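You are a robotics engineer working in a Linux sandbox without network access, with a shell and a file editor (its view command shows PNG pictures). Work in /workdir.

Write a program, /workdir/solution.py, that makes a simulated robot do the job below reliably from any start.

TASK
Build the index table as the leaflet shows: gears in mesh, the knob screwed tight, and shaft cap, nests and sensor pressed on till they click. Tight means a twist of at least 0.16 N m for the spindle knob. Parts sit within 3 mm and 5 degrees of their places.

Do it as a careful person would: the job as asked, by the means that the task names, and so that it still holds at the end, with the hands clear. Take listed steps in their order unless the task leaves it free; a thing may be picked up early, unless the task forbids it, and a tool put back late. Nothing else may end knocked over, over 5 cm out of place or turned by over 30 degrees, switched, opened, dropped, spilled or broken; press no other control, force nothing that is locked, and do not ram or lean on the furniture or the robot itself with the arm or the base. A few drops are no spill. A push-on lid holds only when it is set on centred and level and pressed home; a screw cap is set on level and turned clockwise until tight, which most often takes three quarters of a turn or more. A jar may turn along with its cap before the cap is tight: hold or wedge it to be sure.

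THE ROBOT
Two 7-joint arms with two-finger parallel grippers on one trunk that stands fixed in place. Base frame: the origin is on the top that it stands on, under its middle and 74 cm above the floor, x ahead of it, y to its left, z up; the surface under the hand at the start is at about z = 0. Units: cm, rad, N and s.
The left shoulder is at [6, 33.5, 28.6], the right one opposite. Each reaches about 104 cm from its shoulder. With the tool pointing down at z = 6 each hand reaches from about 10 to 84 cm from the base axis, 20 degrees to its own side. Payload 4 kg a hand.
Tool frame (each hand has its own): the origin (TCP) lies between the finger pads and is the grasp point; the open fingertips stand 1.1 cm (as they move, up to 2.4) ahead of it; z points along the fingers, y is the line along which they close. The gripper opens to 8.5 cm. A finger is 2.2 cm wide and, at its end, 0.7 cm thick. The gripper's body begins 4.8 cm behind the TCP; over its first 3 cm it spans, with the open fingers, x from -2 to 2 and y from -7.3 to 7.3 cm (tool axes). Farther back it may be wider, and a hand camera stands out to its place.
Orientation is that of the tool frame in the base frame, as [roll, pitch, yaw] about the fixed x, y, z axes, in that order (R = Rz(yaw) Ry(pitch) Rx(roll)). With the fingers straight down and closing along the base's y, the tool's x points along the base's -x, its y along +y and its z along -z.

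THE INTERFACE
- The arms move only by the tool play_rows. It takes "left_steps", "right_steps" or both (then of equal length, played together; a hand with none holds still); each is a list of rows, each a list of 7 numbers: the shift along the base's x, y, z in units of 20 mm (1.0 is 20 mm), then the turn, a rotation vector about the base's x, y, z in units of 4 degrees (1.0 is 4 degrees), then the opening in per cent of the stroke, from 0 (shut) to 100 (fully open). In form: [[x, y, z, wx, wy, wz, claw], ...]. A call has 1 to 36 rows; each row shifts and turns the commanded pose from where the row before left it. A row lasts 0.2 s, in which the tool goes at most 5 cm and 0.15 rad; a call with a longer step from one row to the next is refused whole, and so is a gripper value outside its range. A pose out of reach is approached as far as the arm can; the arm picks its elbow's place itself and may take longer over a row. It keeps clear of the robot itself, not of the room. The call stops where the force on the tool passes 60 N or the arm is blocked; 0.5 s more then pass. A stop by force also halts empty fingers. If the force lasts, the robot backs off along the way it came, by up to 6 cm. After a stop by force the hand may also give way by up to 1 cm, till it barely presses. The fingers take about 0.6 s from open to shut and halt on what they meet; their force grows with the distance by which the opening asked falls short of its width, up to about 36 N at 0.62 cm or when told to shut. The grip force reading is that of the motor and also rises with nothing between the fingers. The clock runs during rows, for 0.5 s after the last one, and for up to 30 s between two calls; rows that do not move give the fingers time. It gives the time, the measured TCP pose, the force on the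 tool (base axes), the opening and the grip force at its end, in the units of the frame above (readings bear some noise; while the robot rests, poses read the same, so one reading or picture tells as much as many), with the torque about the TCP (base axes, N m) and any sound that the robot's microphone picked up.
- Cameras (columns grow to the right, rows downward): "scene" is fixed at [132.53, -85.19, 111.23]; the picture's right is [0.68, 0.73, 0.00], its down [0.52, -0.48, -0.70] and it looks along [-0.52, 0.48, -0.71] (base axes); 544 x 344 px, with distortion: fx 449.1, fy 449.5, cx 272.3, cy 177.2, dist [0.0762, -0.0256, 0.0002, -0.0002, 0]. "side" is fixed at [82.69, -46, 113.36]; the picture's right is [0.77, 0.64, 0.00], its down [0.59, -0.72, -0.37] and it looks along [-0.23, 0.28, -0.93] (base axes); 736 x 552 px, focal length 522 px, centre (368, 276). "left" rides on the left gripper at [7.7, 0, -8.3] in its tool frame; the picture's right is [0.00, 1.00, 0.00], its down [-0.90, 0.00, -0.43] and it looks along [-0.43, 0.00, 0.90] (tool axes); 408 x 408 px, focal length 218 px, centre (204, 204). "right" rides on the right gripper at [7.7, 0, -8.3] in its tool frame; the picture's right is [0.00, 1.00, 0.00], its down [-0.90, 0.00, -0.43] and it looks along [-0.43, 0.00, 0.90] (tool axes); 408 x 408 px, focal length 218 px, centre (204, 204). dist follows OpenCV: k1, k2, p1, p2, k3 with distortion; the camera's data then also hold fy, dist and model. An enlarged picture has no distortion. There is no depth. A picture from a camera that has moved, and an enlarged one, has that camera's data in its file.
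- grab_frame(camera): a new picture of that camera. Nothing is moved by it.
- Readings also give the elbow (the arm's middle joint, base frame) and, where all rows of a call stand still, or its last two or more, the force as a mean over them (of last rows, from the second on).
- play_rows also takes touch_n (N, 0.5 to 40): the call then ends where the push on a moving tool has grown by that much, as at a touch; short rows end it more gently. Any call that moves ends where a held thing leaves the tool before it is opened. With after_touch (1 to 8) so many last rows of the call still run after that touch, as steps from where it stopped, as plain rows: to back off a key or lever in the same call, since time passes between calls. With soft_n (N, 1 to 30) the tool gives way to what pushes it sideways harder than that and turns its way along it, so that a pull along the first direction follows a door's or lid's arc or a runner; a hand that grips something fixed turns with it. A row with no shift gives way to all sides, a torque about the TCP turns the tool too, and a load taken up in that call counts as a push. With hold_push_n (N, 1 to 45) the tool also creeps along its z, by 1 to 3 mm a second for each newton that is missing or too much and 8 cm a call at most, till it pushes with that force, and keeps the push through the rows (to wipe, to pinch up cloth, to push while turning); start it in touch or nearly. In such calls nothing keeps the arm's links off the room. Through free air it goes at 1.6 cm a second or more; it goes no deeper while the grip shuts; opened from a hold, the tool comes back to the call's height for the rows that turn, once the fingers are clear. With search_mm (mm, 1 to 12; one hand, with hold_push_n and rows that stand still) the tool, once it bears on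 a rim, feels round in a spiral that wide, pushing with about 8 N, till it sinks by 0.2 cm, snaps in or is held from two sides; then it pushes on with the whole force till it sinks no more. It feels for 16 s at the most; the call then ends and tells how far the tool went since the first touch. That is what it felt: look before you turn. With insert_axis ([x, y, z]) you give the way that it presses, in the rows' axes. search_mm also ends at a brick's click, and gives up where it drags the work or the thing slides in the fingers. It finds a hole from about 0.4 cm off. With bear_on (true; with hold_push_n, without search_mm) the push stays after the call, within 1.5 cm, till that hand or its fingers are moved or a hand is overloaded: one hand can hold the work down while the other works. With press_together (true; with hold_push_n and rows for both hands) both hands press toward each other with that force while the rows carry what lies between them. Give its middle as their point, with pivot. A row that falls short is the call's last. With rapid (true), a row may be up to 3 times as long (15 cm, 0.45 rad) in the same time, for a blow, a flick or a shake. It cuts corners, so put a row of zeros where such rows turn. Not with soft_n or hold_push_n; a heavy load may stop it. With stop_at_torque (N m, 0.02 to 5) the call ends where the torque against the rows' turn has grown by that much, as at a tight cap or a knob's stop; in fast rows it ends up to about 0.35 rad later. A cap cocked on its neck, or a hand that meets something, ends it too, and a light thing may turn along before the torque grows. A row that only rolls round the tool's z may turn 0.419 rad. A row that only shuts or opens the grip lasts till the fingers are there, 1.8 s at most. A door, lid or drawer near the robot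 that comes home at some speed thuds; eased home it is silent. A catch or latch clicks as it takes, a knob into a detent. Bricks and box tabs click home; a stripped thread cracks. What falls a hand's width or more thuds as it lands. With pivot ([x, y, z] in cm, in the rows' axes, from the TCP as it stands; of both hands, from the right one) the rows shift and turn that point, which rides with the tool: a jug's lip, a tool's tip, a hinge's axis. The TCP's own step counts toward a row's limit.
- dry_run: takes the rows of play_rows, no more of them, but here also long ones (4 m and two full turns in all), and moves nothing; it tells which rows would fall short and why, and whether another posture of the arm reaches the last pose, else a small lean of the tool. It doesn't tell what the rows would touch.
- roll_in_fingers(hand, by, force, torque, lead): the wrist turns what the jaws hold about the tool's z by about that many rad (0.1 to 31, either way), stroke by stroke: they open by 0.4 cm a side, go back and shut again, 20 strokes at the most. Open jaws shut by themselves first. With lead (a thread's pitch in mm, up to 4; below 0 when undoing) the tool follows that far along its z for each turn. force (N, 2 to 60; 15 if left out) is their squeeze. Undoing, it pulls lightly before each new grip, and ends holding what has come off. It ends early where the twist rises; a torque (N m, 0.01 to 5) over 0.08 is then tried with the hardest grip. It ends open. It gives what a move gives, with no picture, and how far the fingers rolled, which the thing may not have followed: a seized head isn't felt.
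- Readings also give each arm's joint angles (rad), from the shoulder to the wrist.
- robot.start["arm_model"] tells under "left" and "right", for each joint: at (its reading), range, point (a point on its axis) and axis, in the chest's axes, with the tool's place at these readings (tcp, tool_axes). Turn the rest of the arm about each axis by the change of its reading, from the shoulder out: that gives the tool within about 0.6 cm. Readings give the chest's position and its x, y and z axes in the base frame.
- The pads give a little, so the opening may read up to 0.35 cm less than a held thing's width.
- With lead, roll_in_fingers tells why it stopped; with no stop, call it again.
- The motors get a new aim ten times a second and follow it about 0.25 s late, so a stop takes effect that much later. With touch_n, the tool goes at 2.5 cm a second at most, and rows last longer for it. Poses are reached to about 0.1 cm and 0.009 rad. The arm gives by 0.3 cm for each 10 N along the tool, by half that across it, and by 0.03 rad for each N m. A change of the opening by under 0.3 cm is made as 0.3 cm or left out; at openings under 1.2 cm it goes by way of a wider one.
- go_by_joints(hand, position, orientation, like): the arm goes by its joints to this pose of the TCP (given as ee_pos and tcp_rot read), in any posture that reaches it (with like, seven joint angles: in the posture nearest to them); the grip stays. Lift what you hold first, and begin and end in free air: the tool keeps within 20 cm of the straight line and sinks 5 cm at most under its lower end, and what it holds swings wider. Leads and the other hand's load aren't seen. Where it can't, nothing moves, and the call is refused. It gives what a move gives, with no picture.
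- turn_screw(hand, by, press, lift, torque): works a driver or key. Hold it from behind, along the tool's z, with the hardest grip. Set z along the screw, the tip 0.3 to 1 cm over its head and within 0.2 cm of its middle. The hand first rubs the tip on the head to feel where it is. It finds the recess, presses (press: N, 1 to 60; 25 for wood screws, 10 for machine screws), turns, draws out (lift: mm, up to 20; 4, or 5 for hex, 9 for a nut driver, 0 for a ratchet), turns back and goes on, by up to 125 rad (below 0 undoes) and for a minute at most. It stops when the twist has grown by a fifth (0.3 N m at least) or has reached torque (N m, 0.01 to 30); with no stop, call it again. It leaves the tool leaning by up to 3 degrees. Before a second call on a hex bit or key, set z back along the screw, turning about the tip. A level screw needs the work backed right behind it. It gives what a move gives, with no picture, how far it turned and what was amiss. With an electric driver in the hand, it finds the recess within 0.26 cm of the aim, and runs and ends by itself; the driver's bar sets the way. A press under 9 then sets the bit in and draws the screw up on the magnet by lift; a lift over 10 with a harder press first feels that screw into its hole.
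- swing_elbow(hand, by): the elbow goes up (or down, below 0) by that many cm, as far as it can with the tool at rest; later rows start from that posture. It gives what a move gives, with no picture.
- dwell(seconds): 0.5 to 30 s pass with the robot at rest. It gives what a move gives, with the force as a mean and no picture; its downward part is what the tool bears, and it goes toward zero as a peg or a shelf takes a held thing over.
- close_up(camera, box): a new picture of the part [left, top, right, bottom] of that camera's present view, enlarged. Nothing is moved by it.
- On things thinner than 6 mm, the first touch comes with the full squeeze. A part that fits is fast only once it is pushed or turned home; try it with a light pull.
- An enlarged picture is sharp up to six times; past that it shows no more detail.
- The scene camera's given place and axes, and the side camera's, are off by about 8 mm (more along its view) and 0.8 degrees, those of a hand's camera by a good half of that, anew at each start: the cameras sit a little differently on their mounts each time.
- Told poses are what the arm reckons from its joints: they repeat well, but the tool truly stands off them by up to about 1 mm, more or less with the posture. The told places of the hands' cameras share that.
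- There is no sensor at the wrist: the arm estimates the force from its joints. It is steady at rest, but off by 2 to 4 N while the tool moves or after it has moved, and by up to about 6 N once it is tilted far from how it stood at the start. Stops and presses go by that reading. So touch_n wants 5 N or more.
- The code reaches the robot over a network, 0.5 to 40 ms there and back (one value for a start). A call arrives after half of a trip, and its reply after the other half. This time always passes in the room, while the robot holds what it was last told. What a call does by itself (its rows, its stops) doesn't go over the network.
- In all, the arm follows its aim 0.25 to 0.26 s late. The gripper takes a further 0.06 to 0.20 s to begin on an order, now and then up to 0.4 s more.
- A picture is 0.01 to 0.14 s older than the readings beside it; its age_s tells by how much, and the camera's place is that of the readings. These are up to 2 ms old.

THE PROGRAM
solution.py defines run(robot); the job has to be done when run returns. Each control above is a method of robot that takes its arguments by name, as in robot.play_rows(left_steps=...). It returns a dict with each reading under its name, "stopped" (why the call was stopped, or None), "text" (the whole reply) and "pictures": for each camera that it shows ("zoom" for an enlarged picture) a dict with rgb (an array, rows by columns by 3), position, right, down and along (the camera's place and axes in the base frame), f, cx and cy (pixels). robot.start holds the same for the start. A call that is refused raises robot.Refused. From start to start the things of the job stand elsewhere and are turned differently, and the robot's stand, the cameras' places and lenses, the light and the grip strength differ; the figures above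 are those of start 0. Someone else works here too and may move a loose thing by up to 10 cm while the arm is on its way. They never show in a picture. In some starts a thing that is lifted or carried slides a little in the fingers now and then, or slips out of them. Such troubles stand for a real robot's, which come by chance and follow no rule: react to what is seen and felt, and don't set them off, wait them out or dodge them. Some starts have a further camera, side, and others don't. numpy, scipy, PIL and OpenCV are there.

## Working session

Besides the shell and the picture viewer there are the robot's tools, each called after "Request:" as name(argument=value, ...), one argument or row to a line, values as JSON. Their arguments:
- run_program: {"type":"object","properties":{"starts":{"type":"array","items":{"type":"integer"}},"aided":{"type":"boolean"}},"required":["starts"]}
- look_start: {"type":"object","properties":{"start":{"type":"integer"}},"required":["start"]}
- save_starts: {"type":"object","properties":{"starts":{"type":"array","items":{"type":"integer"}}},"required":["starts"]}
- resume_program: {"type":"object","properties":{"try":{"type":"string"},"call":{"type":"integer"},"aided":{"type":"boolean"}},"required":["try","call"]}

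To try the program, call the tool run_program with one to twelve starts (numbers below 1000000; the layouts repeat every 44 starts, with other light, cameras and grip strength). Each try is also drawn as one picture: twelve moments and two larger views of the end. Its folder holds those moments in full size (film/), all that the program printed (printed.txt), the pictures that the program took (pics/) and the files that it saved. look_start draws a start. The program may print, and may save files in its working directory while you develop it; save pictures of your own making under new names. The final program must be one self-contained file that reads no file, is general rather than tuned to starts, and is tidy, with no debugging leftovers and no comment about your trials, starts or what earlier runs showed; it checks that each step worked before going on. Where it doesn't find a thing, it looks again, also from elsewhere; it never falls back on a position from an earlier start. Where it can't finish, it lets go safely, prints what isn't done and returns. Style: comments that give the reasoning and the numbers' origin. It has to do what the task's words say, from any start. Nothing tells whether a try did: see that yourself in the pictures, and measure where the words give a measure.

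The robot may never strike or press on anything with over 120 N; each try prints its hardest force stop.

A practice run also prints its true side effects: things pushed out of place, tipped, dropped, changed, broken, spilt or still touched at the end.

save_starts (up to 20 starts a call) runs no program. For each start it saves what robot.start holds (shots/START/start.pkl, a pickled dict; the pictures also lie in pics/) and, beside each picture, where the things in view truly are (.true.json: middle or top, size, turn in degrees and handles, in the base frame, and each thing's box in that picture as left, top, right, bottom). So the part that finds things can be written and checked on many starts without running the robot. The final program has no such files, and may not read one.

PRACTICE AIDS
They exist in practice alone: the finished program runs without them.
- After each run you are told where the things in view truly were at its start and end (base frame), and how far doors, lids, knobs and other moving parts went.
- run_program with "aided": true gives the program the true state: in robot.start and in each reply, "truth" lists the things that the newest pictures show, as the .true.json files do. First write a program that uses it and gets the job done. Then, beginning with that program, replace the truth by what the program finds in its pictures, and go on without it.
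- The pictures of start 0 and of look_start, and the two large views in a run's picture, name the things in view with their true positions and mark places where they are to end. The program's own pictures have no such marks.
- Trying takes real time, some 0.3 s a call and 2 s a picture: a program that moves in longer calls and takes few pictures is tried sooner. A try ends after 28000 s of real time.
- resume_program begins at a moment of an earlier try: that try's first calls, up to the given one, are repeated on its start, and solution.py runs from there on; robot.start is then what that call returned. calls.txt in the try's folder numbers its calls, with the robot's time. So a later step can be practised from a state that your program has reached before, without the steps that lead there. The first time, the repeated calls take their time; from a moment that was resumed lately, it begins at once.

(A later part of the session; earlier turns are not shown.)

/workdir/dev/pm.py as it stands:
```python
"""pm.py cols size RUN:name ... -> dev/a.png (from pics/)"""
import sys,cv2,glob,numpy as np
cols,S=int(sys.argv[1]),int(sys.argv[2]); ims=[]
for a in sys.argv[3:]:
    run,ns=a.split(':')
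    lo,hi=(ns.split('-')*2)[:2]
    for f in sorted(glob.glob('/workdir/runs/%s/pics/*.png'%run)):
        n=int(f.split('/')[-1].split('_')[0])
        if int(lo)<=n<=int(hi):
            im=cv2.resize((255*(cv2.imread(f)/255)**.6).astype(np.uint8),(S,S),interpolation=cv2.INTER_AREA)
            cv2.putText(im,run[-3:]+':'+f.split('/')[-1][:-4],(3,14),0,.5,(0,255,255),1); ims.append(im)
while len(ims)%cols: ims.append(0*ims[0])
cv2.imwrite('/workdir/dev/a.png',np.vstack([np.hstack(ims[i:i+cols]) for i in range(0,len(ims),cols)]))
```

Request:
run_program(
  starts=[227,228,229,230,231,232,233,234,235,236,237,238],
  aided=false,
)

```text
start 227: the program ran to its end; ended at 822 s after 331 calls; force stops 0; side effects: none; picture: runs/031_start227/film.png
truly, at the start (base frame, cm): bearing middle [2.8, -14.5, 0.5], turned -116.0 degrees; large gear middle [28.1, -16.3, 2.6], turned 92.0 degrees; small gear middle [31.0, 3.2, 0.7], turned 98.0 degrees; index disc middle [55.7, 40.0, 1.2], turned 53.0 degrees; collar middle [19.8, 24.8, 0.5], turned 26.0 degrees; shaft cap middle [14.7, 14.8, 0.7], turned 11.0 degrees; spindle knob middle [19.6, 10.2, 1.0], turned 158.0 degrees; position sensor middle [8.2, -6.2, 2.3], turned -133.0 degrees; workpiece nest middle [47.1, 17.5, 0.9], turned -146.0 degrees; workpiece nest middle [70.1, 45.5, 0.9], turned 14.0 degrees; workpiece nest middle [37.6, 47.8, 0.9], turned 130.0 degrees; workpiece nest middle [28.8, 39.3, 0.9], turned 61.0 degrees; leaflet middle [54.5, 1.4, 13.3], turned -136.0 degrees
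truly, at the end (base frame, cm): bearing middle [36.1, 23.4, 3.5], turned -5.0 degrees; large gear middle [36.1, 23.3, 6.6], turned 135.0 degrees; small gear middle [30.8, 18.2, 4.5], turned -142.0 degrees; index disc middle [36.1, 23.3, 8.2], turned 44.0 degrees; collar middle [36.1, 23.3, 9.8], turned 129.0 degrees; shaft cap middle [30.9, 18.2, 6.0], turned -14.0 degrees; spindle knob middle [36.1, 23.3, 11.5], turned 143.0 degrees; position sensor middle [37.1, 32.9, 5.9], turned 3.0 degrees; workpiece nest middle [39.8, 19.5, 8.7], turned -7.0 degrees; workpiece nest middle [39.9, 27.0, 8.7], turned 16.0 degrees; workpiece nest middle [32.4, 27.1, 8.7], turned 90.0 degrees; workpiece nest middle [32.3, 19.6, 8.7], turned -41.0 degrees
The index table is built.

start 228: the program ran to its end; ended at 751 s after 332 calls; force stops 0; side effects: none; picture: runs/031_start228/film.png
truly, at the start (base frame, cm): bearing middle [20.0, -23.6, 0.5], turned 108.0 degrees; large gear middle [42.2, -14.8, 2.6], turned 17.0 degrees; small gear middle [7.1, 5.3, 0.7], turned -86.0 degrees; index disc middle [38.8, 43.7, 1.2], turned -85.0 degrees; collar middle [30.8, -15.2, 0.5], turned -24.0 degrees; shaft cap middle [36.6, -2.0, 0.7], turned -86.0 degrees; spindle knob middle [44.3, 24.6, 1.0], turned -34.0 degrees; position sensor middle [21.7, -7.3, 2.3], turned 139.0 degrees; workpiece nest middle [26.1, 2.8, 0.9], turned -56.0 degrees; workpiece nest middle [20.5, 57.8, 0.9], turned 80.0 degrees; workpiece nest middle [23.6, 39.9, 0.9], turned 163.0 degrees; workpiece nest middle [19.3, 69.2, 0.9], turned -140.0 degrees; leaflet middle [59.8, 19.8, 13.3], turned -90.0 degrees
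truly, at the end (base frame, cm): bearing middle [29.0, 21.9, 3.5], turned 149.0 degrees; large gear middle [29.0, 22.0, 6.6], turned -1.0 degrees; small gear middle [29.0, 14.6, 4.5], turned -112.0 degrees; index disc middle [29.0, 21.9, 8.2], turned -90.0 degrees; collar middle [29.0, 21.9, 9.8], turned 13.0 degrees; shaft cap middle [29.0, 14.7, 6.0], turned -78.0 degrees; spindle knob middle [29.0, 22.0, 11.5], turned -27.0 degrees; position sensor middle [23.0, 29.5, 5.9], turned -162.0 degrees; workpiece nest middle [23.7, 21.9, 8.7], turned -106.0 degrees; workpiece nest middle [34.3, 21.9, 8.7], turned -3.0 degrees; workpiece nest middle [29.0, 27.2, 8.7], turned -127.0 degrees; workpiece nest middle [29.0, 16.6, 8.7], turned 98.0 degrees
Note: the fingers didn't get the bearing.
The index table is built.

start 229: the program ran to its end; ended at 786 s after 334 calls; force stops 0; side effects: none; picture: runs/031_start229/film.png
truly, at the start (base frame, cm): bearing middle [44.3, 18.3, 0.5], turned 3.0 degrees; large gear middle [37.5, -19.4, 2.6], turned -143.0 degrees; small gear middle [14.4, -0.9, 0.7], turned -163.0 degrees; index disc middle [38.0, 44.1, 1.2], turned -81.0 degrees; collar middle [16.8, -13.6, 0.5], turned 112.0 degrees; shaft cap middle [10.2, -21.9, 0.7], turned 142.0 degrees; spindle knob middle [41.5, 3.5, 1.0], turned -23.0 degrees; position sensor middle [32.7, -38.0, 2.3], turned -118.0 degrees; workpiece nest middle [30.1, 60.1, 0.9], turned 72.0 degrees; workpiece nest middle [43.7, 29.5, 0.9], turned -93.0 degrees; workpiece nest middle [15.7, 29.4, 0.9], turned -3.0 degrees; workpiece nest middle [19.1, 36.3, 0.9], turned -150.0 degrees; leaflet middle [60.1, 15.6, 13.3], turned -91.0 degrees
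truly, at the end (base frame, cm): bearing middle [29.0, 17.0, 3.5], turned -75.0 degrees; large gear middle [29.0, 16.9, 6.6], turned -88.0 degrees; small gear middle [29.0, 9.6, 4.5], turned 108.0 degrees; index disc middle [29.0, 16.9, 8.2], turned -90.0 degrees; collar middle [29.0, 17.0, 9.8], turned 152.0 degrees; shaft cap middle [29.0, 9.7, 6.0], turned 37.0 degrees; spindle knob middle [29.0, 17.0, 11.5], turned 9.0 degrees; position sensor middle [23.0, 24.5, 5.9], turned 18.0 degrees; workpiece nest middle [23.7, 16.9, 8.7], turned -18.0 degrees; workpiece nest middle [29.0, 22.2, 8.7], turned -136.0 degrees; workpiece nest middle [34.3, 17.0, 8.7], turned 175.0 degrees; workpiece nest middle [29.0, 11.6, 8.7], turned 164.0 degrees
The index table is built.

start 230: the program ran to its end; ended at 724 s after 338 calls; force stops 0; side effects: none; picture: runs/031_start230/film.png
truly, at the start (base frame, cm): bearing middle [67.0, -26.4, 0.5], turned 107.0 degrees; large gear middle [88.5, -4.0, 2.6], turned -141.0 degrees; small gear middle [73.9, -8.4, 0.7], turned -163.0 degrees; index disc middle [21.4, 2.6, 1.2], turned -179.0 degrees; collar middle [52.1, -24.8, 0.5], turned -81.0 degrees; shaft cap middle [84.7, -18.7, 0.7], turned -127.0 degrees; spindle knob middle [38.0, 9.5, 1.0], turned -52.0 degrees; position sensor middle [80.3, 7.8, 2.3], turned -29.0 degrees; workpiece nest middle [53.3, 8.2, 0.9], turned 123.0 degrees; workpiece nest middle [7.2, -13.0, 0.9], turned 98.0 degrees; workpiece nest middle [16.7, -21.9, 0.9], turned 43.0 degrees; workpiece nest middle [25.0, -13.2, 0.9], turned 82.0 degrees; leaflet middle [57.8, 25.8, 13.3], turned -5.0 degrees
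truly, at the end (base frame, cm): bearing middle [53.0, -6.0, 3.5], turned 134.0 degrees; large gear middle [53.0, -6.1, 6.6], turned -90.0 degrees; small gear middle [60.4, -6.0, 4.5], turned -179.0 degrees; index disc middle [52.9, -6.1, 8.2], turned -180.0 degrees; collar middle [53.0, -6.1, 9.8], turned -60.0 degrees; shaft cap middle [60.3, -6.0, 6.0], turned -104.0 degrees; spindle knob middle [53.0, -6.0, 11.5], turned -52.0 degrees; position sensor middle [45.5, -12.0, 5.9], turned -37.0 degrees; workpiece nest middle [52.9, -0.8, 8.7], turned 110.0 degrees; workpiece nest middle [53.0, -11.4, 8.7], turned 113.0 degrees; workpiece nest middle [58.2, -6.1, 8.7], turned 65.0 degrees; workpiece nest middle [47.6, -6.1, 8.7], turned 111.0 degrees; leaflet middle [57.8, 25.8, 13.3], turned -5.0 degrees
Note: the shaft cap isn't where it was.
The index table is built.

start 231: the program ran to its end; ended at 775 s after 346 calls; force stops 0; side effects: none; picture: runs/031_start231/film.png
truly, at the start (base frame, cm): bearing middle [79.1, -27.4, 0.5], turned 120.0 degrees; large gear middle [68.6, 2.6, 2.6], turned 35.0 degrees; small gear middle [82.2, -2.7, 0.7], turned -42.0 degrees; index disc middle [21.8, 3.4, 1.2], turned -93.0 degrees; collar middle [80.2, -10.4, 0.5], turned -130.0 degrees; shaft cap middle [48.8, -20.3, 0.7], turned -110.0 degrees; spindle knob middle [57.6, -21.0, 1.0], turned -58.0 degrees; position sensor middle [93.4, -4.9, 2.3], turned -121.0 degrees; workpiece nest middle [40.3, -21.8, 0.9], turned 37.0 degrees; workpiece nest middle [33.6, -19.7, 0.9], turned 89.0 degrees; workpiece nest middle [11.7, 18.0, 0.9], turned 111.0 degrees; workpiece nest middle [10.5, -13.0, 0.9], turned -15.0 degrees; leaflet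 middle [44.7, 25.0, 13.3], turned 1.0 degrees
truly, at the end (base frame, cm): bearing middle [43.0, -6.0, 3.5], turned 143.0 degrees; large gear middle [43.0, -6.0, 6.6], turned -1.0 degrees; small gear middle [50.4, -6.0, 4.5], turned -75.0 degrees; index disc middle [43.0, -6.0, 8.2], turned 179.0 degrees; collar middle [43.0, -6.0, 9.8], turned -146.0 degrees; shaft cap middle [50.3, -6.0, 6.0], turned -133.0 degrees; spindle knob middle [43.0, -6.0, 11.5], turned -65.0 degrees; position sensor middle [35.5, -12.0, 5.9], turned -135.0 degrees; workpiece nest middle [37.7, -6.0, 8.7], turned 114.0 degrees; workpiece nest middle [42.9, -11.3, 8.7], turned 58.0 degrees; workpiece nest middle [43.0, -0.7, 8.7], turned 127.0 degrees; workpiece nest middle [48.3, -6.1, 8.7], turned 30.0 degrees; leaflet middle [44.7, 25.0, 13.3], turned 1.0 degrees
Note: the right hand was stopped on its way up.
Note: the large gear has to be taken another way.
The index table is built.

start 232: the program ran to its end; ended at 824 s after 348 calls; force stops 0; side effects: none; picture: runs/031_start232/film.png
truly, at the start (base frame, cm): bearing middle [42.0, 36.3, 0.5], turned 96.0 degrees; large gear middle [49.1, -12.0, 2.6], turned 74.0 degrees; small gear middle [14.3, -9.1, 0.7], turned 75.0 degrees; index disc middle [36.4, 52.9, 1.2], turned -87.0 degrees; collar middle [24.8, -21.2, 0.5], turned -143.0 degrees; shaft cap middle [37.2, 4.3, 0.7], turned -143.0 degrees; spindle knob middle [30.2, 7.2, 1.0], turned -40.0 degrees; position sensor middle [23.4, -14.0, 2.3], turned 110.0 degrees; workpiece nest middle [7.6, 41.9, 0.9], turned 134.0 degrees; workpiece nest middle [15.6, 68.2, 0.9], turned 121.0 degrees; workpiece nest middle [16.0, 50.8, 0.9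], turned 97.0 degrees; workpiece nest middle [25.4, 66.2, 0.9], turned 81.0 degrees; leaflet middle [60.4, 25.3, 13.3], turned -90.0 degrees
truly, at the end (base frame, cm): bearing middle [29.0, 27.0, 3.5], turned 56.0 degrees; large gear middle [29.0, 27.0, 6.6], turned 91.0 degrees; small gear middle [29.0, 19.6, 4.5], turned 66.0 degrees; index disc middle [29.0, 27.0, 8.2], turned -89.0 degrees; collar middle [29.0, 27.0, 9.8], turned -88.0 degrees; shaft cap middle [29.0, 19.7, 6.0], turned -129.0 degrees; spindle knob middle [29.0, 27.0, 11.5], turned 26.0 degrees; position sensor middle [23.0, 34.5, 5.9], turned 103.0 degrees; workpiece nest middle [34.3, 27.1, 8.7], turned -1.0 degrees; workpiece nest middle [28.9, 32.3, 8.7], turned -5.0 degrees; workpiece nest middle [29.1, 21.7, 8.7], turned -23.0 degrees; workpiece nest middle [23.7, 26.9, 8.7], turned -44.0 degrees
The index table is built.

start 233: the program ran to its end; ended at 907 s after 405 calls; force stops 0; side effects: none; picture: runs/031_start233/film.png
truly, at the start (base frame, cm): bearing middle [8.6, 20.3, 0.5], turned -49.0 degrees; large gear middle [37.6, -19.2, 2.6], turned -48.0 degrees; small gear middle [8.9, -0.8, 0.7], turned -12.0 degrees; index disc middle [33.2, 45.6, 1.2], turned -11.0 degrees; collar middle [38.6, 21.6, 0.5], turned -168.0 degrees; shaft cap middle [10.9, -20.6, 0.7], turned 72.0 degrees; spindle knob middle [40.3, 6.8, 1.0], turned 122.0 degrees; position sensor middle [11.3, 11.8, 2.3], turned 141.0 degrees; workpiece nest middle [20.0, 42.7, 0.9], turned 22.0 degrees; workpiece nest middle [38.3, 31.2, 0.9], turned 3.0 degrees; workpiece nest middle [24.7, 62.2, 0.9], turned -80.0 degrees; workpiece nest middle [0.4, 48.4, 0.9], turned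 150.0 degrees; leaflet middle [55.1, 12.7, 13.3], turned -90.0 degrees
truly, at the end (base frame, cm): bearing middle [24.0, 22.0, 3.5], turned 68.0 degrees; large gear middle [24.0, 22.0, 6.6], turned 0.0 degrees; small gear middle [24.0, 14.7, 4.5], turned -142.0 degrees; index disc middle [24.0, 21.9, 8.2], turned -89.0 degrees; collar middle [24.0, 22.0, 9.8], turned -149.0 degrees; shaft cap middle [24.0, 14.7, 6.0], turned 51.0 degrees; spindle knob middle [24.0, 22.0, 11.5], turned 134.0 degrees; position sensor middle [18.0, 29.5, 5.9], turned -73.0 degrees; workpiece nest middle [24.0, 27.2, 8.7], turned 23.0 degrees; workpiece nest middle [29.3, 22.0, 8.7], turned -18.0 degrees; workpiece nest middle [24.1, 16.6, 8.7], turned 168.0 degrees; workpiece nest middle [18.7, 21.9, 8.7], turned 151.0 degrees
Note: the large gear has to be taken another way.
Note: the left arm was stopped on its way: stopped (left hand): the held thing left the tool; the commanded pose is now the measured one.
The index table is built.

start 234: the program ran to its end; ended at 823 s after 353 calls; force stops 0; side effects: none; picture: runs/031_start234/film.png
truly, at the start (base frame, cm): bearing middle [17.8, 2.7, 0.5], turned 15.0 degrees; large gear middle [26.0, -12.2, 2.6], turned -59.0 degrees; small gear middle [8.5, 5.7, 0.7], turned 162.0 degrees; index disc middle [35.4, 44.5, 1.2], turned 145.0 degrees; collar middle [31.3, 0.1, 0.5], turned 154.0 degrees; shaft cap middle [9.8, -8.3, 0.7], turned 7.0 degrees; spindle knob middle [42.7, 6.6, 1.0], turned -68.0 degrees; position sensor middle [10.9, -23.3, 2.3], turned -6.0 degrees; workpiece nest middle [13.9, 40.4, 0.9], turned -149.0 degrees; workpiece nest middle [10.9, 62.2, 0.9], turned 65.0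 degrees; workpiece nest middle [15.4, 47.8, 0.9], turned -156.0 degrees; workpiece nest middle [18.9, 62.3, 0.9], turned -74.0 degrees; leaflet middle [59.3, 17.4, 13.3], turned -91.0 degrees
truly, at the end (base frame, cm): bearing middle [29.0, 22.0, 3.5], turned 8.0 degrees; large gear middle [29.0, 21.9, 6.6], turned -1.0 degrees; small gear middle [29.0, 14.7, 4.5], turned 167.0 degrees; index disc middle [29.1, 21.9, 8.2], turned 89.0 degrees; collar middle [29.0, 22.0, 9.8], turned -178.0 degrees; shaft cap middle [29.0, 14.7, 6.0], turned 66.0 degrees; spindle knob middle [29.0, 22.0, 11.5], turned -23.0 degrees; position sensor middle [23.0, 29.5, 5.9], turned -50.0 degrees; workpiece nest middle [23.8, 22.0, 8.7], turned 114.0 degrees; workpiece nest middle [34.4, 21.9, 8.7], turned -38.0 degrees; workpiece nest middle [29.1, 27.2, 8.7], turned 106.0 degrees; workpiece nest middle [29.0, 16.6, 8.7], turned -174.0 degrees
Note: the nest can't be set on as it is held.
The index table is built.

start 235: the program ran to its end; ended at 742 s after 339 calls; force stops 0; side effects: none; picture: runs/031_start235/film.png
truly, at the start (base frame, cm): bearing middle [73.5, -23.1, 0.5], turned -72.0 degrees; large gear middle [94.2, -14.8, 2.6], turned -85.0 degrees; small gear middle [74.4, 0.1, 0.7], turned -62.0 degrees; index disc middle [29.4, -3.4, 1.2], turned 178.0 degrees; collar middle [49.2, 4.3, 0.5], turned -97.0 degrees; shaft cap middle [76.8, -6.7, 0.7], turned -130.0 degrees; spindle knob middle [51.7, -20.6, 1.0], turned -76.0 degrees; position sensor middle [67.2, 2.9, 2.3], turned 152.0 degrees; workpiece nest middle [40.9, -26.2, 0.9], turned -76.0 degrees; workpiece nest middle [39.2, 9.5, 0.9], turned -42.0 degrees; workpiece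 nest middle [11.3, -5.6, 0.9], turned 146.0 degrees; workpiece nest middle [28.8, -23.8, 0.9], turned -146.0 degrees; leaflet middle [56.3, 24.6, 13.3], turned -2.0 degrees
truly, at the end (base frame, cm): bearing middle [53.0, -6.0, 3.5], turned -44.0 degrees; large gear middle [53.0, -6.0, 6.6], turned 2.0 degrees; small gear middle [60.4, -6.0, 4.5], turned -57.0 degrees; index disc middle [53.0, -6.1, 8.2], turned 180.0 degrees; collar middle [53.0, -6.0, 9.8], turned -156.0 degrees; shaft cap middle [60.3, -6.0, 6.0], turned -122.0 degrees; spindle knob middle [53.0, -6.0, 11.5], turned -96.0 degrees; position sensor middle [45.5, -12.0, 5.9], turned 159.0 degrees; workpiece nest middle [53.0, -11.4, 8.7], turned -32.0 degrees; workpiece nest middle [53.0, -0.8, 8.7], turned -55.0 degrees; workpiece nest middle [47.7, -6.1, 8.7], turned -179.0 degrees; workpiece nest middle [58.3, -6.1, 8.7], turned -115.0 degrees; leaflet middle [56.3, 24.6, 13.3], turned -2.0 degrees
Note: the fingers didn't get the large gear.
The index table is built.

start 236: the program ran to its end; ended at 924 s after 390 calls; force stops 0; side effects: none; picture: runs/031_start236/film.png
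truly, at the start (base frame, cm): bearing middle [4.8, 21.4, 0.5], turned 17.0 degrees; large gear middle [15.1, -8.4, 2.6], turned -58.0 degrees; small gear middle [15.3, 26.7, 0.7], turned 117.0 degrees; index disc middle [67.3, 40.7, 1.2], turned -19.0 degrees; collar middle [52.1, 17.4, 0.5], turned -134.0 degrees; shaft cap middle [27.8, 9.6, 0.7], turned 96.0 degrees; spindle knob middle [23.1, 4.4, 1.0], turned -106.0 degrees; position sensor middle [34.5, 7.3, 2.3], turned 179.0 degrees; workpiece nest middle [25.8, 40.7, 0.9], turned 140.0 degrees; workpiece nest middle [37.9, 48.6, 0.9], turned -14.0 degrees; workpiece nest middle [43.1, 42.1, 0.9], turned -60.0 degrees; workpiece nest middle [48.5, 52.2, 0.9], turned -154.0 degrees; leaflet middle [53.3, -3.6, 13.3], turned -133.0 degrees
truly, at the end (base frame, cm): bearing middle [36.1, 23.3, 3.5], turned -162.0 degrees; large gear middle [36.1, 23.3, 6.6], turned 45.0 degrees; small gear middle [30.9, 18.1, 4.5], turned -58.0 degrees; index disc middle [36.1, 23.3, 8.2], turned -46.0 degrees; collar middle [36.0, 23.3, 9.8], turned 151.0 degrees; shaft cap middle [30.9, 18.2, 6.0], turned 97.0 degrees; spindle knob middle [36.1, 23.3, 11.5], turned -110.0 degrees; position sensor middle [37.1, 32.9, 5.9], turned -9.0 degrees; workpiece nest middle [32.3, 19.6, 8.7], turned 99.0 degrees; workpiece nest middle [32.4, 27.1, 8.7], turned -59.0 degrees; workpiece nest middle [39.9, 27.0, 8.7], turned -60.0 degrees; workpiece nest middle [39.8, 19.5, 8.7], turned 164.0 degrees
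Note: the fingers didn't get the small gear.
Note: the position sensor has to be taken another way.
The index table is built.

start 237: the program ran to its end; ended at 809 s after 345 calls; force stops 0; side effects: none; picture: runs/031_start237/film.png
truly, at the start (base frame, cm): bearing middle [22.5, -5.6, 0.5], turned -61.0 degrees; large gear middle [13.6, -19.0, 2.6], turned -30.0 degrees; small gear middle [30.2, -2.6, 0.7], turned -165.0 degrees; index disc middle [48.7, 24.3, 1.2], turned 87.0 degrees; collar middle [8.5, -6.8, 0.5], turned -45.0 degrees; shaft cap middle [13.1, 30.4, 0.7], turned -152.0 degrees; spindle knob middle [24.4, 30.5, 1.0], turned 28.0 degrees; position sensor middle [16.8, -0.4, 2.3], turned 136.0 degrees; workpiece nest middle [42.2, 7.6, 0.9], turned -138.0 degrees; workpiece nest middle [41.1, 43.7, 0.9], turned 92.0 degrees; workpiece nest middle [30.2, 33.9, 0.9], turned 6.0 degrees; workpiece nest middle [43.4, 52.9, 0.9], turned -73.0 degrees; leaflet middle [46.8, -12.2, 13.3], turned -135.0 degrees
truly, at the end (base frame, cm): bearing middle [29.0, 16.3, 3.5], turned -12.0 degrees; large gear middle [29.0, 16.3, 6.6], turned -45.0 degrees; small gear middle [23.8, 11.1, 4.5], turned 176.0 degrees; index disc middle [29.0, 16.4, 8.2], turned 45.0 degrees; collar middle [29.0, 16.3, 9.8], turned -13.0 degrees; shaft cap middle [23.8, 11.1, 6.0], turned 133.0 degrees; spindle knob middle [29.0, 16.3, 11.5], turned 115.0 degrees; position sensor middle [30.1, 25.8, 5.9], turned 153.0 degrees; workpiece nest middle [32.7, 20.1, 8.7], turned -176.0 degrees; workpiece nest middle [32.8, 12.7, 8.7], turned 41.0 degrees; workpiece nest middle [25.2, 20.1, 8.7], turned 39.0 degrees; workpiece nest middle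 [25.3, 12.6, 8.7], turned -94.0 degrees
Note: the right arm was stopped on its way: stopped (right hand): the held thing left the tool; the commanded pose is now the measured one.
The index table is built.

start 238: the program ran to its end; ended at 720 s after 320 calls; force stops 0; side effects: none; picture: runs/031_start238/film.png
truly, at the start (base frame, cm): bearing middle [17.3, -26.3, 0.5], turned -65.0 degrees; large gear middle [59.7, -34.9, 2.6], turned 76.0 degrees; small gear middle [50.9, -48.6, 0.7], turned 30.0 degrees; index disc middle [17.9, 13.1, 1.2], turned -65.0 degrees; collar middle [41.5, -12.4, 0.5], turned -143.0 degrees; shaft cap middle [42.4, -44.1, 0.7], turned -60.0 degrees; spindle knob middle [33.9, -45.7, 1.0], turned 11.0 degrees; position sensor middle [49.5, -28.5, 2.3], turned -131.0 degrees; workpiece nest middle [34.1, 0.2, 0.9], turned 152.0 degrees; workpiece nest middle [6.9, -9.5, 0.9], turned 109.0 degrees; workpiece nest middle [9.8, -23.0, 0.9], turned 160.0 degrees; workpiece nest middle [21.4, -6.9, 0.9], turned -87.0 degrees; leaflet middle [59.6, -5.7, 13.3], turned -44.0 degrees
truly, at the end (base frame, cm): bearing middle [33.2, -20.5, 3.5], turned -107.0 degrees; large gear middle [33.2, -20.5, 6.6], turned 136.0 degrees; small gear middle [38.5, -25.7, 4.5], turned 3.0 degrees; index disc middle [33.3, -20.5, 8.2], turned -134.0 degrees; collar middle [33.2, -20.5, 9.8], turned -149.0 degrees; shaft cap middle [38.4, -25.7, 6.0], turned -30.0 degrees; spindle knob middle [33.2, -20.5, 11.5], turned 63.0 degrees; position sensor middle [23.7, -19.4, 5.9], turned 49.0 degrees; workpiece nest middle [37.0, -16.7, 8.7], turned -162.0 degrees; workpiece nest middle [29.5, -16.8, 8.7], turned 140.0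 degrees; workpiece nest middle [29.6, -24.3, 8.7], turned 4.0 degrees; workpiece nest middle [37.1, -24.2, 8.7], turned 161.0 degrees; leaflet middle [59.6, -5.7, 13.3], turned -44.0 degrees
Note: the bearing didn't get down to the bench.
Note: the left arm was stopped on its way: stopped (left hand): the held thing left the tool; the commanded pose is now the measured one.
The index table is built.
```

```bash
cd /workdir; A=""; for r in runs/031_*; do n=$(ls $r/pics/*.png | tail -1 | xargs basename | cut -d_ -f1); A="$A $(basename $r):$((10#$n))"; done; python dev/pm.py 6 215 $A; cp dev/a.png dev/b.png; python dev/pm.py 7 185 031_start231:56-110 031_start238:50-112; grep -h -B1 -E "way up|get down to the bench" runs/02[57]_*/dev.txt runs/030_*/dev.txt | grep -v TROUBLE | grep -o -E "stopped.{0,60}" | sed 's/row [0-9]*/row/' | sort | uniq -c
```

```text
      1 stopped in row (left hand): the held thing left the tool; the co
      7 stopped in row (left hand): the held thing left the tool; the com
     10 stopped in row (right hand): the held thing left the tool; the co
```

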